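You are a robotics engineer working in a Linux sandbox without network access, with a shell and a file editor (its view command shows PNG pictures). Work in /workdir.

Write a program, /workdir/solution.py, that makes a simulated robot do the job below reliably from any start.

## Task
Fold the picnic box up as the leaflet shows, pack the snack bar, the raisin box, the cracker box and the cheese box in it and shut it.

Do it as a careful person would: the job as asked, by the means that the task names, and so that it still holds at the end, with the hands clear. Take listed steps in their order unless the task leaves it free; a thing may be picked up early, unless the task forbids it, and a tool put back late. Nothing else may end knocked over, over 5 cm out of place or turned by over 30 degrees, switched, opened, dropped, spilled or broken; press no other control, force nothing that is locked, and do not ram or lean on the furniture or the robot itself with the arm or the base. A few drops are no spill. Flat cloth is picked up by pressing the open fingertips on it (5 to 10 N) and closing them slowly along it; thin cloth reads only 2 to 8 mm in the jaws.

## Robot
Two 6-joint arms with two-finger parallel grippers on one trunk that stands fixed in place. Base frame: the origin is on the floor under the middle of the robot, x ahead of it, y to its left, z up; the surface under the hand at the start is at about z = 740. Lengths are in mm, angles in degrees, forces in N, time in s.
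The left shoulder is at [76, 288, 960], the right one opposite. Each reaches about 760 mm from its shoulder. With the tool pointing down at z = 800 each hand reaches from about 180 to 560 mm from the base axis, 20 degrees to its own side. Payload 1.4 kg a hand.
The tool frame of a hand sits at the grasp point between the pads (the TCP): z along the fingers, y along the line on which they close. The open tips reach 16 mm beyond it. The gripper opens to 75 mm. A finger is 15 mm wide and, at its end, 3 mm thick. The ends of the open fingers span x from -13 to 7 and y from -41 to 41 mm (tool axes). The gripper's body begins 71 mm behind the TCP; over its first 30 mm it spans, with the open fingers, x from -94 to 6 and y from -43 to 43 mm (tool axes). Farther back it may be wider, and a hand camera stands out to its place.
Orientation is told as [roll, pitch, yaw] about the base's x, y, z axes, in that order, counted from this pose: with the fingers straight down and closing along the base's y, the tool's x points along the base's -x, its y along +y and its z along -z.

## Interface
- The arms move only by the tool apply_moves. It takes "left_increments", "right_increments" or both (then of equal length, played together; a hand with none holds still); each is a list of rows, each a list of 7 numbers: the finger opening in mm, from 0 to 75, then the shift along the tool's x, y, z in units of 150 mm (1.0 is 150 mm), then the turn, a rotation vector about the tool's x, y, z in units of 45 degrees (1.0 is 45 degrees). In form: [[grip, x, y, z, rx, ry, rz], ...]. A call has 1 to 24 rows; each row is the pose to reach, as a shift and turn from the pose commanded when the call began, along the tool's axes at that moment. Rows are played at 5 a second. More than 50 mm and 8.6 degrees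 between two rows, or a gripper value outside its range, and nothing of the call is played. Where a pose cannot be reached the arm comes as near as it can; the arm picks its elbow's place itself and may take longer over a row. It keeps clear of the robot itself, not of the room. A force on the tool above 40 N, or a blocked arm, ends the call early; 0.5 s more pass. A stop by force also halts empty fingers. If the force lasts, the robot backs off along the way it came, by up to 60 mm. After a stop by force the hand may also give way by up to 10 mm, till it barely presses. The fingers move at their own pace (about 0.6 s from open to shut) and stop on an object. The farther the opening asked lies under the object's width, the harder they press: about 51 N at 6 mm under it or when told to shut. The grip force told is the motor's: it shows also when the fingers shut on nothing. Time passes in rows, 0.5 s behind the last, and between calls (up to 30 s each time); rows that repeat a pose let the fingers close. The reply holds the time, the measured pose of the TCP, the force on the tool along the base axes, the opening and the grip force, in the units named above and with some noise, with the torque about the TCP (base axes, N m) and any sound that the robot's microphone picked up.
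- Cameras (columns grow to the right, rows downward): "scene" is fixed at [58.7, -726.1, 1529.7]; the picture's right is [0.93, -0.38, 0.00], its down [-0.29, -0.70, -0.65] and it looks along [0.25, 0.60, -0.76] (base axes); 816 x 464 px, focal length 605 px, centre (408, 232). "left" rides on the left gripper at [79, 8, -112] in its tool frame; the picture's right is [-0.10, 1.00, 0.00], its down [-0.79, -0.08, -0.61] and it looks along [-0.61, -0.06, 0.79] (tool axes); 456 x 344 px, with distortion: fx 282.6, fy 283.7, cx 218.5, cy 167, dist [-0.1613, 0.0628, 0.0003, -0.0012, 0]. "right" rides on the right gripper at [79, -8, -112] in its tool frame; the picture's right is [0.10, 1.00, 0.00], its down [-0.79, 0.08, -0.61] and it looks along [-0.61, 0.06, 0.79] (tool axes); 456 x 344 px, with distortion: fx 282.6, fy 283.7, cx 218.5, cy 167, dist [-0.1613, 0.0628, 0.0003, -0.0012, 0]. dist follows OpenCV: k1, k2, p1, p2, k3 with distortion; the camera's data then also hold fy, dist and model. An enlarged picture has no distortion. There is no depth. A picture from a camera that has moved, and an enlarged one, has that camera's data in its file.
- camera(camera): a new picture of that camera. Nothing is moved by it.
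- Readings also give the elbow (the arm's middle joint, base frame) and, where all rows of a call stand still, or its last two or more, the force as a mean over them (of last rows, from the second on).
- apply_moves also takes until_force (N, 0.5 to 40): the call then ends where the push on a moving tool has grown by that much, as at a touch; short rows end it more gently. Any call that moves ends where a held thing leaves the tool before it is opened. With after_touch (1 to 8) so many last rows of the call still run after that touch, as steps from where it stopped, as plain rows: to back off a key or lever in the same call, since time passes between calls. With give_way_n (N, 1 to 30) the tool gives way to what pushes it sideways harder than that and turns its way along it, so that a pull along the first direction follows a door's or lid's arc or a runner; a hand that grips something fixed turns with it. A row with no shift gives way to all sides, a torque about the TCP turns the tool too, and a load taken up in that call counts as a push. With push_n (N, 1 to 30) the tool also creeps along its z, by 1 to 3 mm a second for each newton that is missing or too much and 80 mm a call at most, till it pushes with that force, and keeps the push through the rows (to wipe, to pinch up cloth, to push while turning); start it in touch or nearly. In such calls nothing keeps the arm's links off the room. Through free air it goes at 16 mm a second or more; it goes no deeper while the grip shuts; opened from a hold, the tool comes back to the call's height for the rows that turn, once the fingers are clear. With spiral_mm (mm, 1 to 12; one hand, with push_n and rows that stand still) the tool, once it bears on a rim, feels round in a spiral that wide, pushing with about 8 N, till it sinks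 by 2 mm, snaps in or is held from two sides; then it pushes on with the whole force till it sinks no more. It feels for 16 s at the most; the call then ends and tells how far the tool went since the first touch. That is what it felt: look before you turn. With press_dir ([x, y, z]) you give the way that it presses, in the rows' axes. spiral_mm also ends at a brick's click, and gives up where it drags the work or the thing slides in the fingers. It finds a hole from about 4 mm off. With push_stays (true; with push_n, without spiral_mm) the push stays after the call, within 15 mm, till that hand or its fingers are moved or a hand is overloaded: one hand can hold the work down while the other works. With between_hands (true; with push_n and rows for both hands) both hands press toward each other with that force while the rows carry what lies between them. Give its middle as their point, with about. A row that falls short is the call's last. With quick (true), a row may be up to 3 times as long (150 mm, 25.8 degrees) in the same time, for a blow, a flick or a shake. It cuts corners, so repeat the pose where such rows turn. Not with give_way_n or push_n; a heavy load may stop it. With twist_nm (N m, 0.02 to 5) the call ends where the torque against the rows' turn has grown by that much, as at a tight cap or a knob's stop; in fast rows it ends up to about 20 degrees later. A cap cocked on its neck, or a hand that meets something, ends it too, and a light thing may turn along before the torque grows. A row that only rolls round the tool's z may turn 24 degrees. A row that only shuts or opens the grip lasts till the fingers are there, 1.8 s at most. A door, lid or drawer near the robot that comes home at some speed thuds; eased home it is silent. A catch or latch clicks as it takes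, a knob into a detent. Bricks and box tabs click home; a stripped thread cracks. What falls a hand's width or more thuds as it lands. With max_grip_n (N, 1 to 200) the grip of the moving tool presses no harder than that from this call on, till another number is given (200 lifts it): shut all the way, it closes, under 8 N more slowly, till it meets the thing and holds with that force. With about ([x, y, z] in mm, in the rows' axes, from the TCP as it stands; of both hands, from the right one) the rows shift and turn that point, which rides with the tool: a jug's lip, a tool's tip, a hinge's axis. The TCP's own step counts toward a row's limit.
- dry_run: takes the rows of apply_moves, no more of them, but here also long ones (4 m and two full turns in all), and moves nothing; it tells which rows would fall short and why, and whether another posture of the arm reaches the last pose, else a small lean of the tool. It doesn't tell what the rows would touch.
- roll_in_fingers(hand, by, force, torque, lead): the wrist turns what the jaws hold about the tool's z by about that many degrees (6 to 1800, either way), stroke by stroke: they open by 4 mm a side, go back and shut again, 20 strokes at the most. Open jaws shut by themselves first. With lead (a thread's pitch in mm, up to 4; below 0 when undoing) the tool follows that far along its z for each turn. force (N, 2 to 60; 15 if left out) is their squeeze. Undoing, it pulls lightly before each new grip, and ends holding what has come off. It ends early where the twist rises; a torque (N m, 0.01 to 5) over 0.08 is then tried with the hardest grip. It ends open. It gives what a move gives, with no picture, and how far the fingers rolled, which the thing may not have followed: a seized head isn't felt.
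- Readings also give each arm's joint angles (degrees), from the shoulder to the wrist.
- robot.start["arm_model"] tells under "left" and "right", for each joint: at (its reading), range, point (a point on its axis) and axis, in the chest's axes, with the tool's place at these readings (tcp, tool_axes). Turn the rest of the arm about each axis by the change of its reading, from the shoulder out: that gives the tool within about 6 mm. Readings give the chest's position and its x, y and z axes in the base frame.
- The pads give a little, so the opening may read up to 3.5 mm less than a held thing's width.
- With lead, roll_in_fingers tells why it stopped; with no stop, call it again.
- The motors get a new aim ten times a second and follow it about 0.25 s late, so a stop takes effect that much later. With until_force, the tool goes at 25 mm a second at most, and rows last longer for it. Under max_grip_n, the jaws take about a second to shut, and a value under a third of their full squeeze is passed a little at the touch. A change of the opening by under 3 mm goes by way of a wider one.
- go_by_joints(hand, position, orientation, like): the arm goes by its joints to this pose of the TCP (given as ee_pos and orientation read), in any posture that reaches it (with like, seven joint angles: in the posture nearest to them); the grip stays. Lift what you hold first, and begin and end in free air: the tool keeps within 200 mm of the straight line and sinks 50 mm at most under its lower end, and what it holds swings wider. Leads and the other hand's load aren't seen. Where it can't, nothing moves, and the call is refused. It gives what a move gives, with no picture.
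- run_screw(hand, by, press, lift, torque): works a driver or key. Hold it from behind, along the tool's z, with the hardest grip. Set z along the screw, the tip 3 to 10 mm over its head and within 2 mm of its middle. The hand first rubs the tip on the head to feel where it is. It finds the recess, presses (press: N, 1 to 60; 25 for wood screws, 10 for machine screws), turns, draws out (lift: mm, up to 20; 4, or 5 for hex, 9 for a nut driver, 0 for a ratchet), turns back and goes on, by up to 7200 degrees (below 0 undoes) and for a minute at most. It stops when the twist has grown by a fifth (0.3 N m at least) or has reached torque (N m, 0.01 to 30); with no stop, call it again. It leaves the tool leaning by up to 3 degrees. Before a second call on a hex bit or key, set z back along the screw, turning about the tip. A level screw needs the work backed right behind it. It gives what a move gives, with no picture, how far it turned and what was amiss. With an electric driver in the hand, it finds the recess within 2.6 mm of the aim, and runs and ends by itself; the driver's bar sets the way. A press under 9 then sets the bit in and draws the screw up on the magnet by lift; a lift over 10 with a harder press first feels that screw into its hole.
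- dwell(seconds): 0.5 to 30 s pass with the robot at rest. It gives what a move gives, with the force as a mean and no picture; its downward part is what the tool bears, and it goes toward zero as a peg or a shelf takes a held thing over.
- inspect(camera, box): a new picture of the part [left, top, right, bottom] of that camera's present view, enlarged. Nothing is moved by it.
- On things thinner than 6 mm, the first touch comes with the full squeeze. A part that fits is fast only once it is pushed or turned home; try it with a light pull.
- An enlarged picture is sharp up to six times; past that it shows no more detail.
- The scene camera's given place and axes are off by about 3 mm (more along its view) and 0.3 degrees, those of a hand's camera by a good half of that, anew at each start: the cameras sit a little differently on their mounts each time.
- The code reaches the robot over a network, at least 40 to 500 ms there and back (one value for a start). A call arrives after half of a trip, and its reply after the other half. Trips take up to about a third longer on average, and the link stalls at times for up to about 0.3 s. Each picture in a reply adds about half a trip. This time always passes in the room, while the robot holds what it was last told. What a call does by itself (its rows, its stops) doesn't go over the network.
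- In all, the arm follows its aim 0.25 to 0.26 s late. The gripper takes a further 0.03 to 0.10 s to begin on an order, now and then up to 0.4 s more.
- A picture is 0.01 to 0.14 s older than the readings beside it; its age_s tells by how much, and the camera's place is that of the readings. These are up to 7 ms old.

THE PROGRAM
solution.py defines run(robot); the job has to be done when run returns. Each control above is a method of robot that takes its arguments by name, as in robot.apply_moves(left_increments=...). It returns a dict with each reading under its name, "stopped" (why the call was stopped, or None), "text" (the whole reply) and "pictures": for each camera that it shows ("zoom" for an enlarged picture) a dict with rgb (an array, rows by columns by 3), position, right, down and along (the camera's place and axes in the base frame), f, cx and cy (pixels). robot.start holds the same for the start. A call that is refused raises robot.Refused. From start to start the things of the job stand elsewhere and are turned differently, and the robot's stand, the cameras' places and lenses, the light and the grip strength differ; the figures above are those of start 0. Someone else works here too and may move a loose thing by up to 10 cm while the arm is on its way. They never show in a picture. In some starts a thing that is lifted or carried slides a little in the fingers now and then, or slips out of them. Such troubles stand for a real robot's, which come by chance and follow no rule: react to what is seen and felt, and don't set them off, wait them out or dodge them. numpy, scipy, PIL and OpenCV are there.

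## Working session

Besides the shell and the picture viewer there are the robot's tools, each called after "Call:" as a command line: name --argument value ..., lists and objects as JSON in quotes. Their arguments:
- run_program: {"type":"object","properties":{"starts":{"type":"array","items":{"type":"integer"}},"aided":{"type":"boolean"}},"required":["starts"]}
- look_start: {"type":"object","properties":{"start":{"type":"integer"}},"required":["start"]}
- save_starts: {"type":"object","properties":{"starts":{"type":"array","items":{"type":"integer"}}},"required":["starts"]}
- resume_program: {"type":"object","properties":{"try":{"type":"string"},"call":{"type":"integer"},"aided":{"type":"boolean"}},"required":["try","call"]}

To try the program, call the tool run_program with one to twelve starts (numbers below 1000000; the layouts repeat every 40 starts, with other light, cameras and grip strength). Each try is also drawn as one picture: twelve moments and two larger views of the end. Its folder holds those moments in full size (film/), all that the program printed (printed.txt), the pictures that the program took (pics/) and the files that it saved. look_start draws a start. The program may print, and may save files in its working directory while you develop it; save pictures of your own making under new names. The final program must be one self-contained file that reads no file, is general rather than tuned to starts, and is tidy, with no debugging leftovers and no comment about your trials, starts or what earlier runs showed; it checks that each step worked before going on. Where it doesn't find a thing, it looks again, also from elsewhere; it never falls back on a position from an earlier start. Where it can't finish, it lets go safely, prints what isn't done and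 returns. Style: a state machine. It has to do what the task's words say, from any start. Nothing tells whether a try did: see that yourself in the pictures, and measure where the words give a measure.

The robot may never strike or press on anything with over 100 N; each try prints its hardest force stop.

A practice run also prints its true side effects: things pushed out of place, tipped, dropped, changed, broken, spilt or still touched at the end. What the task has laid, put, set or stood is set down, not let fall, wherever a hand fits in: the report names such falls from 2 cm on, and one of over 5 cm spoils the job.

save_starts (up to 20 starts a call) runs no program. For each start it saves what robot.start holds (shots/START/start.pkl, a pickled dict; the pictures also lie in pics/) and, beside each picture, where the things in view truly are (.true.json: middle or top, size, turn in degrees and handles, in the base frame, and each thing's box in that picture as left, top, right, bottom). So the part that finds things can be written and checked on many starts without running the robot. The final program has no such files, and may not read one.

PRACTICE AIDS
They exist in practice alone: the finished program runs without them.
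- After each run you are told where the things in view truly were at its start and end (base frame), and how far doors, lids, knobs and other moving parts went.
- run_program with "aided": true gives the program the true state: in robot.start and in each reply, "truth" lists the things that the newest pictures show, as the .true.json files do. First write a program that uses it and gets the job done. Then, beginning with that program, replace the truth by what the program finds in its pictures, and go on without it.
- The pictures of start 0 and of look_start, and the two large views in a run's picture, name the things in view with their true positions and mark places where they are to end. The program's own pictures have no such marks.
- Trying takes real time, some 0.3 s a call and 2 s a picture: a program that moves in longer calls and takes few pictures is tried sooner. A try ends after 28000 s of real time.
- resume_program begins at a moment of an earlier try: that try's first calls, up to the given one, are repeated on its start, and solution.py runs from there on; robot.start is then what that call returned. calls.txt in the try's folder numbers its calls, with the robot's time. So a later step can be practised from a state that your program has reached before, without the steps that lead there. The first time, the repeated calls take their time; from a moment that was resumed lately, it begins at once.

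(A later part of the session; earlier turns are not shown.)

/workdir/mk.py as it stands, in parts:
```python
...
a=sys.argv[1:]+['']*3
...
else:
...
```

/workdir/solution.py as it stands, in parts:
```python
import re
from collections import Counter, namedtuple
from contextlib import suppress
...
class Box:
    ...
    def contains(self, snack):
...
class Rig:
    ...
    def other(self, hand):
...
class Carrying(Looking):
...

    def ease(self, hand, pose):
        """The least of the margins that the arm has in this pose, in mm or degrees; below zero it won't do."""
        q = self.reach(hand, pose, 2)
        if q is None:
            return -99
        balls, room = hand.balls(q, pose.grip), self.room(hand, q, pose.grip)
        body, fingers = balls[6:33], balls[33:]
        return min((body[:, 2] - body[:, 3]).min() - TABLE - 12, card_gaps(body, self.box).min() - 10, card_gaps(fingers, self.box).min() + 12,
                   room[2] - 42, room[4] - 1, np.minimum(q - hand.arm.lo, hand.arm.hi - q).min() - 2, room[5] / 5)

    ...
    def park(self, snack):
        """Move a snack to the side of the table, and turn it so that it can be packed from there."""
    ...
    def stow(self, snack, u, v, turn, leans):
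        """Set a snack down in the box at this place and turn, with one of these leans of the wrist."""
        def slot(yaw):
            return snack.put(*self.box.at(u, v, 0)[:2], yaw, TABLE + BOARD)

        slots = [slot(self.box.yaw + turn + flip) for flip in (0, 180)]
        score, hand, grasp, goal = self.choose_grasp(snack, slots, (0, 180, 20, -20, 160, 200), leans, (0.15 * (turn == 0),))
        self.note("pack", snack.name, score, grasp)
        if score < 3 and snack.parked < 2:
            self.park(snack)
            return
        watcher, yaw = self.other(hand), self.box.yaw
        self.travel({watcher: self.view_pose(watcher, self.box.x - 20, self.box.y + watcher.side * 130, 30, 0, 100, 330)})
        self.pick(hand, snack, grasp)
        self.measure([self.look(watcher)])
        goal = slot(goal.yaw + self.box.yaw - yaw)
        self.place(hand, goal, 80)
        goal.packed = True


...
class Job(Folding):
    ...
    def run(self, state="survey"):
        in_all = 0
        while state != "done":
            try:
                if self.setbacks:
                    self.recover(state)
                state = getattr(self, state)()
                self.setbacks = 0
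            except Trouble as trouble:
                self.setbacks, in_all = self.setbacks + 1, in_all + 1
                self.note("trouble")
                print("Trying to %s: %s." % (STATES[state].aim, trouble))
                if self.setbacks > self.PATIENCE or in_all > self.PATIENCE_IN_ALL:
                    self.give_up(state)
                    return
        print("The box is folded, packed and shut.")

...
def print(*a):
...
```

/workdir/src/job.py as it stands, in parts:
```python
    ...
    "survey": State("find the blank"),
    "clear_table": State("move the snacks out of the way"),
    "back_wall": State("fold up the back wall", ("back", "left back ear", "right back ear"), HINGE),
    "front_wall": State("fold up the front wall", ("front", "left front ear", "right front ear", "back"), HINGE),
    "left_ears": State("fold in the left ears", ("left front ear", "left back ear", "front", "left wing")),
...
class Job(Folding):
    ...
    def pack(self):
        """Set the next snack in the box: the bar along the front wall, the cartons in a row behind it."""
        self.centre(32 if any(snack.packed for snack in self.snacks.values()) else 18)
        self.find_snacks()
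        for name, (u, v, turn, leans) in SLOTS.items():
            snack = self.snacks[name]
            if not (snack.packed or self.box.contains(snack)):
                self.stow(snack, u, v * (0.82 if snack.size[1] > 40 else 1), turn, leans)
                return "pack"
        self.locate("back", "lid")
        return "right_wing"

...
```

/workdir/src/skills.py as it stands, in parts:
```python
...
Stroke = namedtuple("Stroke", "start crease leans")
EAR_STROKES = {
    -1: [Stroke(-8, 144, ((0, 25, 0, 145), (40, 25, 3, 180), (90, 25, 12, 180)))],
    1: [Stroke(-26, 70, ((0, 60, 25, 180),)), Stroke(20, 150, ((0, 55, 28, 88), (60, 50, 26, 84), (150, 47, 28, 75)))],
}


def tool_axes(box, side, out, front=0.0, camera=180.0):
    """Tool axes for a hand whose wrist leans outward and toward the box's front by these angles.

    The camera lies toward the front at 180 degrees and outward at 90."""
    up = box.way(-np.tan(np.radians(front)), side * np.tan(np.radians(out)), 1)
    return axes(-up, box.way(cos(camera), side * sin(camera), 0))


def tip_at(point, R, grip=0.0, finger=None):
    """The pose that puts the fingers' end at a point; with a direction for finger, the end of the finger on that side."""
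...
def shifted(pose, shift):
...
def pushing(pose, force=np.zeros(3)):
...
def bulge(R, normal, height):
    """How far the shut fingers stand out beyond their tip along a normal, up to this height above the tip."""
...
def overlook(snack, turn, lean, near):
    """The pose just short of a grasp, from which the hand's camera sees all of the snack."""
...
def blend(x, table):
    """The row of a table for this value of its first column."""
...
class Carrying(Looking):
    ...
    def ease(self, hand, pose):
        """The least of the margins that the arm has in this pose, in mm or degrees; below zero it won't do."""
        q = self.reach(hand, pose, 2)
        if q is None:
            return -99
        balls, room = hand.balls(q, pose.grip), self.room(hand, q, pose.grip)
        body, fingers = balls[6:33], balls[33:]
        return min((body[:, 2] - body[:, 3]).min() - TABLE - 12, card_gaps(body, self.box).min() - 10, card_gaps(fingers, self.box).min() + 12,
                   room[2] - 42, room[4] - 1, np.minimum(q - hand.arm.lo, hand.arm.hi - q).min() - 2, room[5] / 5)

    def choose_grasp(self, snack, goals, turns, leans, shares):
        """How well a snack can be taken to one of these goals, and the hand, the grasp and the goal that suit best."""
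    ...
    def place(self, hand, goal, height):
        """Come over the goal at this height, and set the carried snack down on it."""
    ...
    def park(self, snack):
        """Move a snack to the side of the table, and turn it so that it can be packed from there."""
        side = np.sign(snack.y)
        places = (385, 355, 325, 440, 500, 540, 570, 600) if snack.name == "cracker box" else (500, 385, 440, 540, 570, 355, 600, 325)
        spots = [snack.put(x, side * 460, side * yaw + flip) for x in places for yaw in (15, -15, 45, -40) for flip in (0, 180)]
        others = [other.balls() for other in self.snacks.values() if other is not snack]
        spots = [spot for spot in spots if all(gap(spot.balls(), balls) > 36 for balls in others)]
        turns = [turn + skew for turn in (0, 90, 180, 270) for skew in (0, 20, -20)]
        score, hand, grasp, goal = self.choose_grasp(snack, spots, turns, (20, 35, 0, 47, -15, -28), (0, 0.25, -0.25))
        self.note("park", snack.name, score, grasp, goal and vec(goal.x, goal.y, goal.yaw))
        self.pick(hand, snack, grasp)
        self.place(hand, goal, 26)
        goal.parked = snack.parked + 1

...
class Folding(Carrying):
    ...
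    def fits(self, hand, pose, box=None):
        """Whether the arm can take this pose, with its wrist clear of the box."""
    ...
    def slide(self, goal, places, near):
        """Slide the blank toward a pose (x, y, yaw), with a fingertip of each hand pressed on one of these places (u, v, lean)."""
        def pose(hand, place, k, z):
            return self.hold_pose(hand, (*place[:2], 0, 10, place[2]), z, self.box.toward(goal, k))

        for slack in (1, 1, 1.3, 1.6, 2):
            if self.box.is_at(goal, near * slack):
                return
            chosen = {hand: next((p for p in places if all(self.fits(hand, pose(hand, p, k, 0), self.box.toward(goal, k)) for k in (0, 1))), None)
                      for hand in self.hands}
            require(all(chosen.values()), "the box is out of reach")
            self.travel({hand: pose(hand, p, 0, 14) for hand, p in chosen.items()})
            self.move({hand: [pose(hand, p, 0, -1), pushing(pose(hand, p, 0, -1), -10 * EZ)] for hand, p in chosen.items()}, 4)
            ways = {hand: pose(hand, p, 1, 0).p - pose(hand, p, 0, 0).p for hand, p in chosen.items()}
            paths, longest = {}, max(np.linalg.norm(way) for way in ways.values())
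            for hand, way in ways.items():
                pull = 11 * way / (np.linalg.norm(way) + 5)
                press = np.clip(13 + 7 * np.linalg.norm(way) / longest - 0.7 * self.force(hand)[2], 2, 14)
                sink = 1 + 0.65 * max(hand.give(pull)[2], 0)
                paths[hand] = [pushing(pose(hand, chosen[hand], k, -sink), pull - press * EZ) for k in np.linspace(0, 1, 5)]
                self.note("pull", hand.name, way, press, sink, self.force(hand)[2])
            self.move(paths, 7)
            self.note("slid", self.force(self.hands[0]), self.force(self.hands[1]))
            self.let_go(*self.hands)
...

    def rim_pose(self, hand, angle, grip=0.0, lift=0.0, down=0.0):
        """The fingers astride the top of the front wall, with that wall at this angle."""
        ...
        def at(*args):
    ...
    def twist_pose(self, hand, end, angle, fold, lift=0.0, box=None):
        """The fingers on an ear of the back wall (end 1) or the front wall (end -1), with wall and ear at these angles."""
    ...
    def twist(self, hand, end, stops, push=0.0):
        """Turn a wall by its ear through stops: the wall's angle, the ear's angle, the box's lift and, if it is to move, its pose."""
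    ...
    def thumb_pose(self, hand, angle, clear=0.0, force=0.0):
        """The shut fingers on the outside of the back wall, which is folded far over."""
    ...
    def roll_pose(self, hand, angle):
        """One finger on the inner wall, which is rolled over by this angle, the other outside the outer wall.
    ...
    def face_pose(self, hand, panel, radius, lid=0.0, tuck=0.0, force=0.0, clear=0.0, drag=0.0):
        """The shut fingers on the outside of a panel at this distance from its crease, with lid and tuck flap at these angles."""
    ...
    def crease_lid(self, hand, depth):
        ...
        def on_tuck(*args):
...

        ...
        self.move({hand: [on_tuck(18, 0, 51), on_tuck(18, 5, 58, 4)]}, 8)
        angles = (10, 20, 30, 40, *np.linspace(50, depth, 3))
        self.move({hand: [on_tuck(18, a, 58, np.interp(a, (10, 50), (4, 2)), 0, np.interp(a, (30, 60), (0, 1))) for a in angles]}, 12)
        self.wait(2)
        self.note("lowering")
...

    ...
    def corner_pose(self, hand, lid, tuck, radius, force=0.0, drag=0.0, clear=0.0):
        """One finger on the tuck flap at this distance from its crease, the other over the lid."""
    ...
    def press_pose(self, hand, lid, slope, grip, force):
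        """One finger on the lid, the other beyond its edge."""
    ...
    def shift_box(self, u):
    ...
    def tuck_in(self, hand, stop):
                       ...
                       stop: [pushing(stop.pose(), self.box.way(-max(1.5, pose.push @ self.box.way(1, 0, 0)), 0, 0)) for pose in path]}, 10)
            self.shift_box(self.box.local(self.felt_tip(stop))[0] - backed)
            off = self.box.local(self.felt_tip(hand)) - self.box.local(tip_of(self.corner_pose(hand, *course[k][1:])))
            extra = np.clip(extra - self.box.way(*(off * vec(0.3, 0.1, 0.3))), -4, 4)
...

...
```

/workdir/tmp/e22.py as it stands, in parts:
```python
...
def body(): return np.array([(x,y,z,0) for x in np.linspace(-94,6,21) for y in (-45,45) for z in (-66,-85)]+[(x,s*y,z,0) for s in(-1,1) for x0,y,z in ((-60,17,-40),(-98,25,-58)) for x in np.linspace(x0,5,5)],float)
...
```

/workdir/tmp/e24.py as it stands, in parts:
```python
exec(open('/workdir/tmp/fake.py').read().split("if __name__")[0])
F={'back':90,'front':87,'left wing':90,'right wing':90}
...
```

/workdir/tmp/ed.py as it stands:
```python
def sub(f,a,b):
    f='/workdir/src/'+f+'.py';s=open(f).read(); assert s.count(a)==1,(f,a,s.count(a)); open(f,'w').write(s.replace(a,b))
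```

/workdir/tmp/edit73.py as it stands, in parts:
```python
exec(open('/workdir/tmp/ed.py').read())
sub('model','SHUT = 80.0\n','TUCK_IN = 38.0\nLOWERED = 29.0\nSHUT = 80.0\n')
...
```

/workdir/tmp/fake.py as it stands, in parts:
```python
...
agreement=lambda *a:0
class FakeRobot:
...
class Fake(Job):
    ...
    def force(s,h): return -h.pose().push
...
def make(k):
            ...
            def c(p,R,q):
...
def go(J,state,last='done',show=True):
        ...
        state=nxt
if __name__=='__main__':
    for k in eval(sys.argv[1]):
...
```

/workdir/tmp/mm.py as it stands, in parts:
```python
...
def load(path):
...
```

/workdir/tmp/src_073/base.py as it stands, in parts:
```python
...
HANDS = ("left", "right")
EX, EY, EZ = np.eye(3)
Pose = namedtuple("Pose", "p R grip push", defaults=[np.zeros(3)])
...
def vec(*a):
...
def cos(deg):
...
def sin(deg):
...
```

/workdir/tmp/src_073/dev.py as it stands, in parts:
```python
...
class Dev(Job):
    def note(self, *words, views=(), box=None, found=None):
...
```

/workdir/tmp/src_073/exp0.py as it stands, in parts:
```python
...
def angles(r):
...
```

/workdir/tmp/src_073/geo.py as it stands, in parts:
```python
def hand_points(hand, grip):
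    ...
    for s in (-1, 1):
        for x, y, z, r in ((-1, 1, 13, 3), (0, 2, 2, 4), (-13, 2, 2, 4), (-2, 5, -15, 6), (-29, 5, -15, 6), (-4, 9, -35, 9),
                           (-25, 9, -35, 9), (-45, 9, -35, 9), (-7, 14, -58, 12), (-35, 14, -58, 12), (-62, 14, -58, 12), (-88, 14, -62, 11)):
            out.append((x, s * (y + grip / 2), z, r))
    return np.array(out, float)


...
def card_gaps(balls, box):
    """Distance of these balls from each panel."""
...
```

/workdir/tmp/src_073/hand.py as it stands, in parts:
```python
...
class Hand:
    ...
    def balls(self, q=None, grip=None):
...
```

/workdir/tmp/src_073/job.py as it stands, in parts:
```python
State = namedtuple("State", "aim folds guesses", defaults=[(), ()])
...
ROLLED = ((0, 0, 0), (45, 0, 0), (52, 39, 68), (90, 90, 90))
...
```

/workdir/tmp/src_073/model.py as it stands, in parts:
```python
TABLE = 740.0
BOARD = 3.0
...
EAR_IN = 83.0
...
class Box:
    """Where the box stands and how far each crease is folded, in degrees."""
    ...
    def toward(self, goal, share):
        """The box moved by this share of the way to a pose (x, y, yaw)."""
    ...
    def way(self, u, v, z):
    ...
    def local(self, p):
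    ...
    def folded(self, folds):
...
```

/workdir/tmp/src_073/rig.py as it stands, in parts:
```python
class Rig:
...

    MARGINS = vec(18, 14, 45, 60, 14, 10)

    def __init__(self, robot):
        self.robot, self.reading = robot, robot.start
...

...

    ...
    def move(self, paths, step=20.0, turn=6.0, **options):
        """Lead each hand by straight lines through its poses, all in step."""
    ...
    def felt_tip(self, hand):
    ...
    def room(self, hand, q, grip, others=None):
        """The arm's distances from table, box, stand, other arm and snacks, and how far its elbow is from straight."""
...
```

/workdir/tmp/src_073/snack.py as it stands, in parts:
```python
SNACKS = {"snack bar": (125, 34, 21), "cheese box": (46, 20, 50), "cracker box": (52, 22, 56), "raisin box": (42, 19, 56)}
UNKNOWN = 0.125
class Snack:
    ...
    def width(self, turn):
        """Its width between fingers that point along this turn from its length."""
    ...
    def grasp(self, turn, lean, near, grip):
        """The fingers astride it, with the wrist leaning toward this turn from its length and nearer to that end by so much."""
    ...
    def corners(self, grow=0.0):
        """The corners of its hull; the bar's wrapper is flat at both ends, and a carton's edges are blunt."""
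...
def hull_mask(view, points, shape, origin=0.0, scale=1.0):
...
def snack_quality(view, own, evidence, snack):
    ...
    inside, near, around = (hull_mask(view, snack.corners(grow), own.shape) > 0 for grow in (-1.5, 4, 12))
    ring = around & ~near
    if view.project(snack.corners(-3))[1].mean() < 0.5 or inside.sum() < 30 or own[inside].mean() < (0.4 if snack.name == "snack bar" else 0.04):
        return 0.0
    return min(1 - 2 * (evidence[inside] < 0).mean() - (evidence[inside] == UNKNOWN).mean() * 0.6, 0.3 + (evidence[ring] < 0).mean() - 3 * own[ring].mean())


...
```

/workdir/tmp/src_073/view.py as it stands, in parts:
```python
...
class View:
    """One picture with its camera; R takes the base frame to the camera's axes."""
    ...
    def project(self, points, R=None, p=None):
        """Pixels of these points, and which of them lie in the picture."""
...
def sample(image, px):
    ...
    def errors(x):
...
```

```bash
cd /workdir; python3 - <<'EOF'
exec(open('/workdir/tmp/ed.py').read())
sub('skills','''        if score < 3 and snack.parked < 2:
            self.park(snack)
            return
''','''        movable = [other for other in self.loose() if other.y * snack.y > 0 and other.parked < 2]
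        if score < 3 and movable:
            self.park(min(movable, key=lambda other: (other.parked, other is not snack)))
            return
''')
sub('skills','''        """Set a snack down in the box at this place and turn, with one of these leans of the wrist."""
''','''        """Set a snack down in the box at this place and turn, with one of these leans of the wrist; or make room for that first."""
''')
sub('skills','''    def ease(self''','''    def loose(self):
        """The snacks that are not in the box."""
        return [snack for snack in self.snacks.values() if not (snack.packed or self.box.contains(snack))]

    def ease(self''')
sub('job','if not (snack.packed or self.box.contains(snack)):','if snack in self.loose():')
sub('job','except Trouble as trouble:','except (Trouble, ValueError, cv2.error, self.robot.Refused) as trouble:')
sub('base','import re\n','''"""Folds a picnic box from its flat blank, packs four snacks in it and shuts it.

Lengths are in mm, angles in degrees and forces in N. The job is a state machine (class Job, at the end). It stands on
a model of the blank that is fitted to the pictures, and on arms whose errors are learnt from the first pictures of it.
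"""
import re
''')
EOF
cat > tmp/e18fmt.sh <<'EOF'
awk '/^[0-9]/{printf "\n%s:",$1;next} /park/{printf " P%s%s",substr($2,1,2),$(NF>6?4:3)} /pack/{printf " k%s%s",substr($2,1,2),$4} /TROUBLE|BAD/{printf " !!%s",$0}' | cut -c1-260
EOF
(V=1 python3 tmp/e18.py "[23,0,1,2,4,5,6,7,8,9,10,11]" 1 100 > tmp/o1.txt 2>&1 &) ; V=1 python3 tmp/e18.py "[23]" 0 0 > tmp/o3.txt;  V=1 timeout 500 python3 tmp/e18.py "range(12,23)" 2 100 > tmp/o2.txt 2>&1; sleep 5; cat tmp/o3.txt tmp/o1.txt tmp/o2.txt | sh tmp/e18fmt.sh
cat > tmp/lint.py <<'EOF'
import ast,re,sys
s=open('/workdir/solution.py').read();t=ast.parse(s)
for f in ast.walk(t):
    if isinstance(f,ast.FunctionDef):
        st={n.id for n in ast.walk(f) if isinstance(n,ast.Name) and isinstance(n.ctx,ast.Store)}|{a.arg for a in f.args.args}
        ld={n.id for n in ast.walk(f) if isinstance(n,ast.Name) and isinstance(n.ctx,ast.Load)}
        if st-ld-{'_','self'}: print('unused',f.name,st-ld-{'_','self'})
        if len(re.findall(r'\b'+f.name+r'\b',s))<2 and not f.name.startswith('__'): print('uncalled',f.name)
for n in t.body:
    if isinstance(n,ast.Assign):
        for x in ast.walk(n.targets[0]):
            if isinstance(x,ast.Name) and len(re.findall(r'\b'+x.id+r'\b',s))<2: print('unused const',x.id)
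L=s.split('\n');print(len(L),'lines; over 120/130/140/150:',*[sum(len(l)>k for l in L) for k in (120,130,140,150)])
print([w for w in ('truth','note','debug','pickle','open(') if w in s])
EOF
python3 mk.py final; python3 tmp/lint.py
```

```text
23: Psn14.8 Pcr17.5 Pra18.7 ksn17.7 kra16.9 kcr1.8 Pch18.7 kcr1.8 Pcr18.5 kcr13.3 kch16.7
23: Pcr17.5 Pch16.9 Pra18.7 ksn17.7 kra16.9 kcr16.7 kch16.8
0: Psn17.7 Pcr18.4 Pra18.2 ksn17.6 kra11.9 kcr12.8 kch10.7
1: Pra18.6 Pch17.1 Pcr13.4 Psn-2.7 ksn17.6 kra16.8 kcr13.0 kch15.6
2: Pra17.2 Pcr18.5 Psn17.6 Pch16.9 ksn17.7 kra16.9 kcr13.3 kch16.7
4: Psn17.6 Pra18.6 Pcr15.9 ksn17.7 kra4.7 kcr12.7 kch15.6
5: Pcr18.4 Psn16.7 Pra18.6 ksn17.6 kra4.7 kcr13.2 kch16.6
6: Psn17.6 Pra18.6 Pcr18.4 Pch18.0 ksn15.1 kra16.8 kcr13.2 kch16.2
7: Psn14.9 Pra18.7 Pch18.7 ksn17.6 kra16.9 kcr16.7 kch16.6
8: Psn12.7 Pcr18.4 Pch18.7 ksn17.6 kra16.8 kcr12.9 kch15.9
9: Pcr18.5 Psn17.7 Pra18.7 Pch18.7 ksn17.6 kra16.9 kcr13.2 kch16.0
10: Pra17.7 Pch18.7 Psn17.6 Pcr16.2 ksn17.7 kra16.9 kcr13.3 kch16.5
11: Pch17.2 Pcr18.5 Psn17.7 Pra18.6 ksn17.6 kra4.7 kcr13.3 kch16.8
12: Pra16.7 Pch18.2 Psn12.2 ksn17.6 kra16.9 kcr11.7 kch14.0
13: Pcr15.4 Psn12.9 Pra18.6 Pch18.6 ksn17.7 kra16.8 kcr16.7 kch16.2
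14: Pcr18.4 Pra18.7 Pch18.6 ksn17.6 kra16.9 kcr13.1 kch16.0
15: Pch14.4 Pra18.7 Pcr16.5 Psn17.2 ksn17.6 kra16.9 kcr13.0 kch15.9
16: Pch18.6 Psn17.7 Pra18.1 Pcr16.4 ksn17.6 kra4.7 kcr13.2 kch16.4
17: Psn17.7 Pcr18.2 Pra17.2 ksn17.6 kra4.8 kcr16.3 kch15.6
18: Pcr16.5 Pra17.6 Pch18.7 Psn17.7 ksn17.6 kra16.8 kcr13.3 kch16.2
19: Pcr18.4 Pra18.7 Psn17.7 Pch12.5 ksn17.6 kra16.9 kcr12.7 kch15.6
20: Psn17.6 Pch18.6 Pra16.7 Pcr15.0 ksn17.7 kra4.8 kcr13.3 kch16.5
21: Pch18.7 Pra18.7 Pcr18.0 Psn9.9 ksn17.7 kra16.9 kcr13.3 kch16.9
22: Pcr18.4 Psn17.6 Pch18.6 Pra6.3 ksn17.7 kra4.7 kcr13.2 kch16.4
unused park {'score'}
unused const EY
2002 lines; over 120/130/140/150: 96 49 20 8
[]
```

```bash
cd /workdir; python3 - <<'EOF'
exec(open('/workdir/tmp/ed.py').read())
sub('skills','''        places = (385, 355, 325, 440, 500, 540, 570, 600) if snack.name == "cracker box" else (500, 385, 440, 540, 570, 355, 600, 325)
''','''        places = (*((385, 500) if snack.name == "cracker box" else (500, 385)), 440, 540, 570, 355, 600, 325)
''')
sub('skills','''        score, hand, grasp, goal = self.choose_grasp(snack, spots, turns, (20, 35, 0, 47, -15, -28), (0, 0.25, -0.25))
        self.note("park", snack.name, score, grasp,''','''        _, hand, grasp, goal = self.choose_grasp(snack, spots, turns, (20, 35, 0, 47, -15, -28), (0, 0.25, -0.25))
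        self.note("park", snack.name, _, grasp,''')
sub('base','EX, EY, EZ = np.eye(3)','EX, _, EZ = np.eye(3)')
EOF
V=1 python3 tmp/e18.py "[23,24,25,27]" 0 0 | sh tmp/e18fmt.sh; echo; python3 mk.py final; awk 'length>132{print FILENAME":"FNR": "$0}' src/{base,model,geo,view,hand,snack,rig,skills,job}.py | grep -v "self.note("
```

```text
23: Psn14.8 Pcr16.5 Pra18.7 ksn17.7 kra16.9 kcr14.5 kch16.7
24: Pcr16.4 Psn13.4 Pra18.6 ksn17.7 kra16.8 kcr13.2 kch16.9
25: Pcr13.6 Psn17.7 Pra18.6 ksn17.6 kra4.7 kcr16.1 kch15.3
27: Psn17.6 Pch18.7 Pra18.7 Pcr18.4 ksn17.7 kra4.8 kcr12.0 kch13.8

src/geo.py:10:                            (-25, 9, -35, 9), (-45, 9, -35, 9), (-7, 14, -58, 12), (-35, 14, -58, 12), (-62, 14, -58, 12), (-88, 14, -62, 11)):
src/view.py:153:         box = box.folded({name: max(angles, key=lambda a: sum(agreement(v, box.folded({name: a})) for v in views) - 2.5 * abs(a - box.folds[name]))})
src/hand.py:145:     return Box(box.x + x[-3], box.y + x[-2], box.yaw + x[-1]), x[2 * n:2 * n + 6], np.abs(errors(x)[:6 * len(sightings)]).reshape(-1, 6).max(1)
src/snack.py:23:         grid = np.meshgrid(*[np.linspace(radius - half, half - radius, int(np.ceil(half / radius * 1.5 - 0.5))) for half in self.size / 2])
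src/snack.py:49:     warm, light = (np.median(sample(image, px)) if len(px) > 10 else plain for image, plain in ((view.warm, -0.25), (view.light, 90)))
src/snack.py:90:         crops.append((cv2.warpAffine(image, warp, (2 * (half + margin) + 1,) * 2), middle - half / scale, scale, moved + margin, half))
src/snack.py:105:     if view.project(snack.corners(-3))[1].mean() < 0.5 or inside.sum() < 30 or own[inside].mean() < (0.4 if snack.name == "snack bar" else 0.04):
src/snack.py:107:     return min(1 - 2 * (evidence[inside] < 0).mean() - (evidence[inside] == UNKNOWN).mean() * 0.6, 0.3 + (evidence[ring] < 0).mean() - 3 * own[ring].mean())
src/snack.py:120:         fits.append((sum(image[hull_mask(view, fit.corners(), image.shape) > 0].sum() for view, image in zip(showing, evidence)), fit))
src/snack.py:134:         stats, centres = cv2.connectedComponentsWithStats(cv2.morphologyEx(own.astype(np.uint8), cv2.MORPH_CLOSE, np.ones((7, 7), np.uint8)))[2:]
src/snack.py:137:             if (place - view.p) @ view.R[2] > 0 and 120 < place[0] < 860 and abs(place[1]) < 680 and (1500 if name == "snack bar" else 150) < area < 12000:
src/rig.py:148:         shifts = [vec(x, hand.side * y, z) for x, y, z in ((0, 0, 45), (0, 45, 45), (0, 0, 100), (-50, 60, 80), (0, 130, 90), (-60, 0, 170), (0, 200, 160))]
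src/skills.py:174:         return min((body[:, 2] - body[:, 3]).min() - TABLE - 12, card_gaps(body, self.box).min() - 10, card_gaps(fingers, self.box).min() + 12,
src/skills.py:181:                    turn, lean, share * snack.width(turn + 90)) for turn in turns for lean in leans for share in shares if snack.width(turn) < 58]
src/skills.py:187:             take = min(12, self.ease(hand, snack.grasp(turn, lean, near, 32)), self.ease(hand, overlook(snack, turn, lean, near)) + 3) - cost
src/skills.py:295:         return q is not None and self.room(hand, q, pose.grip)[2] > 50 and card_gaps(hand.balls(q)[6:20], box or self.box).min() > 22
src/skills.py:327:             chosen = {hand: next((p for p in places if all(self.fits(hand, pose(hand, p, k, 0), self.box.toward(goal, k)) for k in (0, 1))), None)
src/skills.py:427:             self.move({hand: [at(0, 8, 0, 0, 4), at(0, 0, 0, 7, 5), at(0, 0, 0, 7, 5), at(0, 0, 0, 10, 14), at(0, 0, 0, 10, 14)]}, 3)
src/skills.py:429:             self.move({hand: [at(0, 0, 0, 10, down) for down in (11, 8, 5, 2)] + [at(z, 0, 0, 10) for z in np.linspace(2.5, 48, 19)]})
src/skills.py:469:         """Turn a wall by its ear through stops: the wall's angle, the ear's angle, the box's lift and, if it is to move, its pose."""
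src/skills.py:495:         self.move({thumb: [self.thumb_pose(thumb, 150), self.thumb_pose(thumb, 148, 30)], hand: [self.twist_pose(hand, 1, 148, -38)] * 2}, 10)
src/skills.py:510:         return pushing(tip_at(point - (bulge(R, normal, 13 if end > 0 and angle >= 0 else 19) + 1.5 + clear) * normal, R), force * normal)
src/skills.py:532:         point = self.box.at(-28, hand.side * (108.2 + radius * cos(angle)), BOARD / 2 + radius * sin(angle)) - (4.5 + clear) * normal
src/skills.py:545:                    holder: [self.rim_pose(holder, angle, lift=6), self.rim_pose(holder, angle), self.rim_pose(holder, angle, down=10)]}, 6)
src/skills.py:572:         radius, top, lean, force = blend(angle, ((0, 42, 0, 45, 2.5), (30, 34, 27, 45, 4), (60, 24, 54, 45, 6), (90, 16, 82, 42, 9), (112, 16, 98, 36, 10),
src/skills.py:573:                                                  (126, 31, 98, 22, 6), (140, 45, 98, 8, 3), (155, 52, 95, 2, 1), (166, 52, 82, 0, 0), (180, 52, 72, 0, 0)))
src/skills.py:577:         pose = tip_at(self.box.at(-28, hand.side * inner[0], inner[1]), tool_axes(self.box, hand.side, lean, 17), grip, self.box.way(0, -hand.side, 0))
src/skills.py:581:         """One finger under the outer wall, which stands at this angle, the other over the inner wall, which is already bent over."""
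src/skills.py:604:         """Squeeze the rolled wall shut, and ease the grip so that its tabs sink into their slots; gives the wall's place across the box."""
src/skills.py:606:         self.move({hand: [pushing(self.roll_pose(hand, a), 3 * EZ)._replace(grip=0) for a in (162, 171, 180)] + [shifted(home, 3 * EZ)] * 4})
src/skills.py:612:             eased = [pushing(shifted(home, (3 - 8 * share) * EZ), self.box.way(0, 1.5 * hand.side, -share * (78 - 8 * opening)))._replace(grip=opening)
src/skills.py:663:         point = hinge + 42 * (cos(angle) * outward + sin(angle) * inside) - (1.5 + 3 * max(cos(angle), 0) + 2 * sin(angle) + clear) * normal
src/skills.py:708:         self.move({hand: [on_tuck(18, a, 58, np.interp(a, (10, 50), (4, 2)), 0, np.interp(a, (30, 60), (0, 1))) for a in angles]}, 12)
src/skills.py:737:         return pushing(tip_at(point - (2.4 + clear) * inward, R, 46, self.box.way(-1, 0, 0)), force * face[:, 2] + drag * face[:, 0])
src/skills.py:761:         way_up = [self.face_pose(hand, "front", 60, clear=22), tip_at(self.box.at(-108, 0, 195), self.face_pose(hand, "tuck", 0, 90, 60).R)]
src/skills.py:764:         course = ((0, 35, 51, 40, 0, 0), (1, 47, 60, 40, 1.5, 0), (2, 54, 75, 38, 3.5, -0.6), (3, 56, 92, 37, 5, 0), (4, 58, 104, 38, 5, 1.5),
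src/skills.py:769:                        stop: [pushing(stop.pose(), self.box.way(-max(1.5, pose.push @ self.box.way(1, 0, 0)), 0, 0)) for pose in path]}, 10)
src/skills.py:774:         self.move({hand: [self.press_pose(hand, *row) for row in ((72, 40, 54, 3), (76, 15, 60, 4), (82, 3, 60, 5))], stop: [pushing(stop.pose())] * 3}, 12)
src/job.py:15:     "right_side": State("roll over the right side wall", ("right outer", "right top", "right inner", "front", "right wing"), ROLLED),
src/job.py:109:         self.twist(hand, 1, ((84, 5, 13, 362, -47 * s, 17 * s), (96, -6, 13, 370, -50 * s, 16 * s), (120, -25, 0, 395, -62 * s, 20 * s),
```

```bash
cd /workdir; rm -rf tmp/src_073; cp -r src tmp/src_073; cat > tmp/edit74.py <<'EOF'
exec(open('/workdir/tmp/ed.py').read())
sub('geo','''        for x, y, z, r in ((-1, 1, 13, 3), (0, 2, 2, 4), (-13, 2, 2, 4), (-2, 5, -15, 6), (-29, 5, -15, 6), (-4, 9, -35, 9),
                           (-25, 9, -35, 9), (-45, 9, -35, 9), (-7, 14, -58, 12), (-35, 14, -58, 12), (-62, 14, -58, 12), (-88, 14, -62, 11)):
''','''        for x, y, z, r in ((-1, 1, 13, 3), (0, 2, 2, 4), (-13, 2, 2, 4), (-2, 5, -15, 6), (-29, 5, -15, 6),
                           (-4, 9, -35, 9), (-25, 9, -35, 9), (-45, 9, -35, 9),
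                           (-7, 14, -58, 12), (-35, 14, -58, 12), (-62, 14, -58, 12), (-88, 14, -62, 11)):
''')
sub('view','''        box = box.folded({name: max(angles, key=lambda a: sum(agreement(v, box.folded({name: a})) for v in views) - 2.5 * abs(a - box.folds[name]))})
''','''        scores = [sum(agreement(v, box.folded({name: a})) for v in views) - 2.5 * abs(a - box.folds[name]) for a in angles]
        box = box.folded({name: angles[np.argmax(scores)]})
''')
sub('hand','''    return Box(box.x + x[-3], box.y + x[-2], box.yaw + x[-1]), x[2 * n:2 * n + 6], np.abs(errors(x)[:6 * len(sightings)]).reshape(-1, 6).max(1)
''','''    left_over = np.abs(errors(x)[:6 * len(sightings)]).reshape(-1, 6).max(1)
    return Box(box.x + x[-3], box.y + x[-2], box.yaw + x[-1]), x[2 * n:2 * n + 6], left_over
''')
sub('snack','''        grid = np.meshgrid(*[np.linspace(radius - half, half - radius, int(np.ceil(half / radius * 1.5 - 0.5))) for half in self.size / 2])
''','''        grid = np.meshgrid(*[np.linspace(radius - half, half - radius, int(np.ceil(half / radius * 1.5 - 0.5)))
                             for half in self.size / 2])
''')
sub('snack','''    warm, light = (np.median(sample(image, px)) if len(px) > 10 else plain for image, plain in ((view.warm, -0.25), (view.light, 90)))
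''','''    warm, light = (np.median(sample(view.warm, px)), np.median(sample(view.light, px))) if len(px) > 10 else (-0.25, 90)
''')
sub('snack','''        crops.append((cv2.warpAffine(image, warp, (2 * (half + margin) + 1,) * 2), middle - half / scale, scale, moved + margin, half))
''','''        crop = cv2.warpAffine(image, warp, (2 * (half + margin) + 1,) * 2)
        crops.append((crop, middle - half / scale, scale, moved + margin, half))
''')
sub('snack','''    ring = around & ~near
    if view.project(snack.corners(-3))[1].mean() < 0.5 or inside.sum() < 30 or own[inside].mean() < (0.4 if snack.name == "snack bar" else 0.04):
        return 0.0
    return min(1 - 2 * (evidence[inside] < 0).mean() - (evidence[inside] == UNKNOWN).mean() * 0.6, 0.3 + (evidence[ring] < 0).mean() - 3 * own[ring].mean())
''','''    ring, least_own = around & ~near, 0.4 if snack.name == "snack bar" else 0.04
    if view.project(snack.corners(-3))[1].mean() < 0.5 or inside.sum() < 30 or own[inside].mean() < least_own:
        return 0.0
    filled = 1 - 2 * (evidence[inside] < 0).mean() - (evidence[inside] == UNKNOWN).mean() * 0.6
    return min(filled, 0.3 + (evidence[ring] < 0).mean() - 3 * own[ring].mean())
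''')
sub('snack','''        fits.append((sum(image[hull_mask(view, fit.corners(), image.shape) > 0].sum() for view, image in zip(showing, evidence)), fit))
''','''        covered = sum(image[hull_mask(view, fit.corners(), image.shape) > 0].sum() for view, image in zip(showing, evidence))
        fits.append((covered, fit))
''')
sub('snack','''        stats, centres = cv2.connectedComponentsWithStats(cv2.morphologyEx(own.astype(np.uint8), cv2.MORPH_CLOSE, np.ones((7, 7), np.uint8)))[2:]
''','''        patches = cv2.morphologyEx(own.astype(np.uint8), cv2.MORPH_CLOSE, np.ones((7, 7), np.uint8))
        stats, centres = cv2.connectedComponentsWithStats(patches)[2:]
''')
sub('snack','''            if (place - view.p) @ view.R[2] > 0 and 120 < place[0] < 860 and abs(place[1]) < 680 and (1500 if name == "snack bar" else 150) < area < 12000:
''','''            on_table = (place - view.p) @ view.R[2] > 0 and 120 < place[0] < 860 and abs(place[1]) < 680
            if on_table and (1500 if name == "snack bar" else 150) < area < 12000:
''')
sub('rig','''        shifts = [vec(x, hand.side * y, z) for x, y, z in ((0, 0, 45), (0, 45, 45), (0, 0, 100), (-50, 60, 80), (0, 130, 90), (-60, 0, 170), (0, 200, 160))]
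''','''        shifts = [vec(x, hand.side * y, z) for x, y, z in self.DETOURS]
''')
sub('rig','''    MARGINS = vec(18, 14, 45, 60, 14, 10)
''','''    MARGINS = vec(18, 14, 45, 60, 14, 10)
    DETOURS = ((0, 0, 45), (0, 45, 45), (0, 0, 100), (-50, 60, 80), (0, 130, 90), (-60, 0, 170), (0, 200, 160))
''')
sub('skills','''        return min((body[:, 2] - body[:, 3]).min() - TABLE - 12, card_gaps(body, self.box).min() - 10, card_gaps(fingers, self.box).min() + 12,
                   room[2] - 42, room[4] - 1, np.minimum(q - hand.arm.lo, hand.arm.hi - q).min() - 2, room[5] / 5)
''','''        return min((body[:, 2] - body[:, 3]).min() - TABLE - 12,
                   card_gaps(body, self.box).min() - 10, card_gaps(fingers, self.box).min() + 12,
                   room[2] - 42, room[4] - 1, np.minimum(q - hand.arm.lo, hand.arm.hi - q).min() - 2, room[5] / 5)
''')
sub('skills','''                   turn, lean, share * snack.width(turn + 90)) for turn in turns for lean in leans for share in shares if snack.width(turn) < 58]
''','''                   turn, lean, share * snack.width(turn + 90))
                  for turn in turns for lean in leans for share in shares if snack.width(turn) < 58]
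''')
sub('skills','''            take = min(12, self.ease(hand, snack.grasp(turn, lean, near, 32)), self.ease(hand, overlook(snack, turn, lean, near)) + 3) - cost
''','''            take = min(12, self.ease(hand, snack.grasp(turn, lean, near, 32)),
                       self.ease(hand, overlook(snack, turn, lean, near)) + 3) - cost
''')
sub('skills','''        return q is not None and self.room(hand, q, pose.grip)[2] > 50 and card_gaps(hand.balls(q)[6:20], box or self.box).min() > 22
''','''        if q is None:
            return False
        return self.room(hand, q, pose.grip)[2] > 50 and card_gaps(hand.balls(q)[6:20], box or self.box).min() > 22
''')
sub('skills','''        for slack in (1, 1, 1.3, 1.6, 2):
''','''        def suits(hand, place):
            return all(self.fits(hand, pose(hand, place, k, 0), self.box.toward(goal, k)) for k in (0, 1))

        for slack in (1, 1, 1.3, 1.6, 2):
''')
sub('skills','''            chosen = {hand: next((p for p in places if all(self.fits(hand, pose(hand, p, k, 0), self.box.toward(goal, k)) for k in (0, 1))), None)
                      for hand in self.hands}
''','''            chosen = {hand: next((p for p in places if suits(hand, p)), None) for hand in self.hands}
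''')
sub('skills','''            self.move({hand: [at(0, 8, 0, 0, 4), at(0, 0, 0, 7, 5), at(0, 0, 0, 7, 5), at(0, 0, 0, 10, 14), at(0, 0, 0, 10, 14)]}, 3)
''','''            self.move({hand: [at(0, 8, 0, 0, 4)] + [at(0, 0, 0, 7, 5)] * 2 + [at(0, 0, 0, 10, 14)] * 2}, 3)
''')
sub('skills','''            self.move({hand: [at(0, 0, 0, 10, down) for down in (11, 8, 5, 2)] + [at(z, 0, 0, 10) for z in np.linspace(2.5, 48, 19)]})
''','''            eased = [at(0, 0, 0, 10, down) for down in (11, 8, 5, 2)]
            self.move({hand: eased + [at(z, 0, 0, 10) for z in np.linspace(2.5, 48, 19)]})
''')
sub('skills','''"""Turn a wall by its ear through stops: the wall's angle, the ear's angle, the box's lift and, if it is to move, its pose."""''',
'''"""Turn a wall by its ear through stops: wall's angle, ear's angle, the box's lift and, if it is to move, its pose."""''')
sub('skills','''        self.move({thumb: [self.thumb_pose(thumb, 150), self.thumb_pose(thumb, 148, 30)], hand: [self.twist_pose(hand, 1, 148, -38)] * 2}, 10)
''','''        self.move({thumb: [self.thumb_pose(thumb, 150), self.thumb_pose(thumb, 148, 30)],
                   hand: [self.twist_pose(hand, 1, 148, -38)] * 2}, 10)
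''')
sub('skills','''        return pushing(tip_at(point - (bulge(R, normal, 13 if end > 0 and angle >= 0 else 19) + 1.5 + clear) * normal, R), force * normal)
''','''        behind = bulge(R, normal, 13 if end > 0 and angle >= 0 else 19) + 1.5 + clear
        return pushing(tip_at(point - behind * normal, R), force * normal)
''')
sub('skills','''        point = self.box.at(-28, hand.side * (108.2 + radius * cos(angle)), BOARD / 2 + radius * sin(angle)) - (4.5 + clear) * normal
        pose = tip_at(point, tool_axes(self.box, hand.side, *blend(angle, ((18, 50, 0, 180), (42, 46, 18, 198)))))
''','''        point = self.box.at(-28, hand.side * (108.2 + radius * cos(angle)), BOARD / 2 + radius * sin(angle))
        R = tool_axes(self.box, hand.side, *blend(angle, ((18, 50, 0, 180), (42, 46, 18, 198))))
        pose = tip_at(point - (4.5 + clear) * normal, R)
''')
sub('skills','''                   holder: [self.rim_pose(holder, angle, lift=6), self.rim_pose(holder, angle), self.rim_pose(holder, angle, down=10)]}, 6)
''','''                   holder: [self.rim_pose(holder, angle, lift=z, down=down) for z, down in ((6, 0), (0, 0), (0, 10))]}, 6)
''')
sub('skills','''blend(angle, ((0, 42, 0, 45, 2.5), (30, 34, 27, 45, 4), (60, 24, 54, 45, 6), (90, 16, 82, 42, 9), (112, 16, 98, 36, 10),
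                                                 (126, 31, 98, 22, 6), (140, 45, 98, 8, 3), (155, 52, 95, 2, 1), (166, 52, 82, 0, 0), (180, 52, 72, 0, 0)))
''','''blend(angle, ROLL)
''')
sub('skills','''        pose = tip_at(self.box.at(-28, hand.side * inner[0], inner[1]), tool_axes(self.box, hand.side, lean, 17), grip, self.box.way(0, -hand.side, 0))
''','''        R = tool_axes(self.box, hand.side, lean, 17)
        pose = tip_at(self.box.at(-28, hand.side * inner[0], inner[1]), R, grip, self.box.way(0, -hand.side, 0))
''')
sub('skills','''Stroke(20, 150, ((0, 55, 28, 88), (60, 50, 26, 84), (150, 47, 28, 75)))],
}
''','''Stroke(20, 150, ((0, 55, 28, 88), (60, 50, 26, 84), (150, 47, 28, 75)))],
}

# Rolling a side wall: its angle, the finger's distance from the crease, the top crease's share, the wrist's lean, the force.
ROLL = ((0, 42, 0, 45, 2.5), (30, 34, 27, 45, 4), (60, 24, 54, 45, 6), (90, 16, 82, 42, 9), (112, 16, 98, 36, 10),
        (126, 31, 98, 22, 6), (140, 45, 98, 8, 3), (155, 52, 95, 2, 1), (166, 52, 82, 0, 0), (180, 52, 72, 0, 0))

# Tucking in: the step, the angles of lid and flap, the finger's distance from the crease, its force on and along the flap.
TUCK = ((0, 35, 51, 40, 0, 0), (1, 47, 60, 40, 1.5, 0), (2, 54, 75, 38, 3.5, -0.6), (3, 56, 92, 37, 5, 0),
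        (4, 58, 104, 38, 5, 1.5), (5, 60, 110, 39, 5, 2), (6, 65, 110, 39, 5, 2.5), (7, 71, 104, 38, 4, 2.5))
''')
sub('skills','''EAR_STROKES = {
''','''
# Sweeping an ear of the front wall (-1) or back wall (1): from and to which angle, and how the wrist leans at each angle.
EAR_STROKES = {
''')
sub('skills','''"""One finger under the outer wall, which stands at this angle, the other over the inner wall, which is already bent over."""''',
'''"""One finger under the outer wall, which stands at this angle, the other over an inner wall that is bent over."""''')
sub('skills','''"""Squeeze the rolled wall shut, and ease the grip so that its tabs sink into their slots; gives the wall's place across the box."""''',
'''"""Squeeze the rolled wall shut, and ease the grip so that its tabs sink into their slots; gives the wall's v."""''')
sub('skills','''        self.move({hand: [pushing(self.roll_pose(hand, a), 3 * EZ)._replace(grip=0) for a in (162, 171, 180)] + [shifted(home, 3 * EZ)] * 4})
''','''        squeeze = [pushing(self.roll_pose(hand, a), 3 * EZ)._replace(grip=0) for a in (162, 171, 180)]
        self.move({hand: squeeze + [shifted(home, 3 * EZ)] * 4})
''')
sub('skills','''            eased = [pushing(shifted(home, (3 - 8 * share) * EZ), self.box.way(0, 1.5 * hand.side, -share * (78 - 8 * opening)))._replace(grip=opening)
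                     for share in np.linspace(0, 1, 10)]
''','''            ajar, force = home._replace(grip=opening), 78 - 8 * opening
            eased = [pushing(shifted(ajar, (3 - 8 * share) * EZ), self.box.way(0, 1.5 * hand.side, -share * force))
                     for share in np.linspace(0, 1, 10)]
''')
sub('skills','''        point = hinge + 42 * (cos(angle) * outward + sin(angle) * inside) - (1.5 + 3 * max(cos(angle), 0) + 2 * sin(angle) + clear) * normal
''','''        behind = 1.5 + 3 * max(cos(angle), 0) + 2 * sin(angle) + clear
        point = hinge + 42 * (cos(angle) * outward + sin(angle) * inside) - behind * normal
''')
sub('skills','''        angles = (10, 20, 30, 40, *np.linspace(50, depth, 3))
        self.move({hand: [on_tuck(18, a, 58, np.interp(a, (10, 50), (4, 2)), 0, np.interp(a, (30, 60), (0, 1))) for a in angles]}, 12)
''','''        self.move({hand: [on_tuck(18, a, 58, np.interp(a, (10, 50), (4, 2)), 0, np.interp(a, (30, 60), (0, 1)))
                          for a in (10, 20, 30, 40, *np.linspace(50, depth, 3))]}, 12)
''')
sub('skills','''        return pushing(tip_at(point - (2.4 + clear) * inward, R, 46, self.box.way(-1, 0, 0)), force * face[:, 2] + drag * face[:, 0])
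''','''        pose = tip_at(point - (2.4 + clear) * inward, R, 46, self.box.way(-1, 0, 0))
        return pushing(pose, force * face[:, 2] + drag * face[:, 0])
''')
sub('skills','''        way_up = [self.face_pose(hand, "front", 60, clear=22), tip_at(self.box.at(-108, 0, 195), self.face_pose(hand, "tuck", 0, 90, 60).R)]
        self.move({hand: way_up + [self.corner_pose(hand, 35, 51, 40, clear=22)]}, 25)
''','''        high = tip_at(self.box.at(-108, 0, 195), self.face_pose(hand, "tuck", 0, 90, 60).R)
        self.move({hand: [self.face_pose(hand, "front", 60, clear=22), high, self.corner_pose(hand, 35, 51, 40, clear=22)]}, 25)
''')
s=open('src/skills.py').read()
sub('skills',s[s.index('        course = ((0, 35'):s.index('            self.shift_box(self.box.local(self.felt_tip(stop))')],'''        for k, row in enumerate(TUCK):
            path = [self.corner_pose(hand, *blend(k - part, TUCK)) for part in (0.67, 0.33, 0)]
            against = [self.box.way(-max(1.5, pose.push @ self.box.way(1, 0, 0)), 0, 0) for pose in path]
            self.move({hand: [pushing(pose, pose.push + extra) for pose in path],
                       stop: [pushing(stop.pose(), force) for force in against]}, 10)
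''')
sub('skills','*course[k][1:]','*row[1:]')
sub('skills','''        self.move({hand: [self.press_pose(hand, *row) for row in ((72, 40, 54, 3), (76, 15, 60, 4), (82, 3, 60, 5))], stop: [pushing(stop.pose())] * 3}, 12)
''','''        self.move({hand: [self.press_pose(hand, *row) for row in ((72, 40, 54, 3), (76, 15, 60, 4), (82, 3, 60, 5))],
                   stop: [pushing(stop.pose())] * 3}, 12)
''')
sub('job','''    "right_side": State("roll over the right side wall", ("right outer", "right top", "right inner", "front", "right wing"), ROLLED),
''','''    "right_side": State("roll over the right side wall",
                        ("right outer", "right top", "right inner", "front", "right wing"), ROLLED),
''')
sub('job','''        self.twist(hand, 1, ((84, 5, 13, 362, -47 * s, 17 * s), (96, -6, 13, 370, -50 * s, 16 * s), (120, -25, 0, 395, -62 * s, 20 * s),
                             (135, -32, 0, 410, -70 * s, 22 * s), (148, -38, 0)))
''','''        self.twist(hand, 1, ((84, 5, 13, 362, -47 * s, 17 * s), (96, -6, 13, 370, -50 * s, 16 * s),
                             (120, -25, 0, 395, -62 * s, 20 * s), (135, -32, 0, 410, -70 * s, 22 * s), (148, -38, 0)))
''')
EOF
python3 tmp/edit74.py && python3 mk.py final && python3 tmp/lint.py; cat tmp/mm.py | head -20; grep -n "measure\|def \|folds" tmp/fake.py | head -3
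```

```text
2038 lines; over 120/130/140/150: 64 8 0 0
[]
"""offline re-measure: load(path) -> views, box before, box after, truth"""
import sys,os,pickle,json,time,glob
sys.path.insert(0,'/workdir/tmp')
from mont import mont
exec(''.join(open(f'/workdir/src/{n}.py').read() for n in('base','model','geo','view','hand','snack','rig','skills','job') if os.path.exists(f'/workdir/src/{n}.py')))
exec(open('/workdir/src/dev.py').read().split('class Dev')[0])
def load(path):
    vs,b0,b1,T=pickle.load(open(path,'rb'));views=[]
    for rgb,R,p,f,c,d in vs:
        views.append(View(dict(rgb=rgb,right=R[0],down=R[1],along=R[2],position=p,f=f[0],fy=f[1],cx=c[0]+.5,cy=c[1]+.5,dist=d)))
    return views,Box(**b0),Box(**b1),{t['name']:t for t in T}
def show(b): return (round(float(b.x),1),round(float(b.y),1),round(float(b.yaw),1),{short(k):round(float(v)) for k,v in b.folds.items()})
del print
7:search_folds=lambda v,b,*a:b
11:    def __init__(s,S): s.start=S; s.t=0; s.P={h:read_pose(S,h) for h in HANDS}; s.n=0; s.g={h:75. for h in HANDS}
12:    def reading(s):
```

```bash
cd /workdir; cat > tmp/same.py <<'EOF'
import sys,os,hashlib,glob
d=sys.argv[1]
exec(open('/workdir/tmp/fake.py').read().split("if __name__")[0].replace('/workdir/src/',d+'/').replace('search_folds=lambda','_sf=search_folds;_fs=find_snack;_ag=agreement;search_folds=lambda'))
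H=hashlib.md5();old=FakeRobot.apply_moves
def am(s,**k):
    H.update(repr({a:np.round(b,5).tolist() for a,b in k.items()}).encode());return old(s,**k)
FakeRobot.apply_moves=am
def measure(s,views,*folds):
    for n in folds:
        if 'ear' in n and s.box.folds[n]>60: s.box.folds[n]=EAR_IN
Fake.measure=measure
J=make(36);go(J,'clear_table','done',False);print(H.hexdigest(),J.robot.n,J.box.folds['lid'])
agreement=_ag
def views(vs): return [View(dict(rgb=rgb,right=R[0],down=R[1],along=R[2],position=p,f=f[0],fy=f[1],cx=c[0]+.5,cy=c[1]+.5,dist=d)) for rgb,R,p,f,c,d in vs]
f=sorted(glob.glob('runs/071_start67/s0*.pkl'))[0];vs,b,_,T=pickle.load(open(f,'rb'))
print([(lambda s:s and (round(s.x,3),round(s.y,3),round(s.yaw,3)))(_fs(views(vs),n,Box(**b))) for n in SNACKS])
vs,b,_,T=pickle.load(open('runs/071_start67/m373.pkl','rb'));print(_sf(views(vs),Box(**b),('lid','tuck','left front ear')).folds)
EOF
(python3 tmp/same.py /workdir/tmp/src_073 > tmp/o1.txt 2>&1 &); python3 tmp/same.py /workdir/src > tmp/o2.txt 2>&1; sleep 6; diff tmp/o1.txt tmp/o2.txt && cut -c1-200 tmp/o2.txt
```

```text
  shut_lid       t  40 cpu  3 stand/arm/table/leaf [56 41 84 13] lim [98 34 10  0 40 39] miss 0.0 BAD l:back-3 l:lid-3 l:lid-6 r:lid-12 r:lid-3 r:lid-6 r:tuck-12 r:tuck-3 r:tuck-6 r:tuck-9
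2fde38ca0c10dbf55937527f779e505f 289 90
[(np.float64(319.729), np.float64(357.885), np.float64(88.25)), (np.float64(412.763), np.float64(-421.798), np.float64(26.5)), (np.float64(531.745), np.float64(-400.53), np.float64(46.25)), (np.float6
{'floor': 0.0, 'front': 88, 'back': 90, 'lid': np.float64(55.0), 'tuck': np.float64(25.0), 'left front ear': 83.0, 'left back ear': 90, 'left wing': np.float64(87.45454150297965), 'left outer': 90, 'l
```

```bash
cd /workdir; rm -rf tmp/src_074; cp -r src tmp/src_074; python3 mk.py final; cp solution.py tmp/final_074.py
```

```text
(no output)
```

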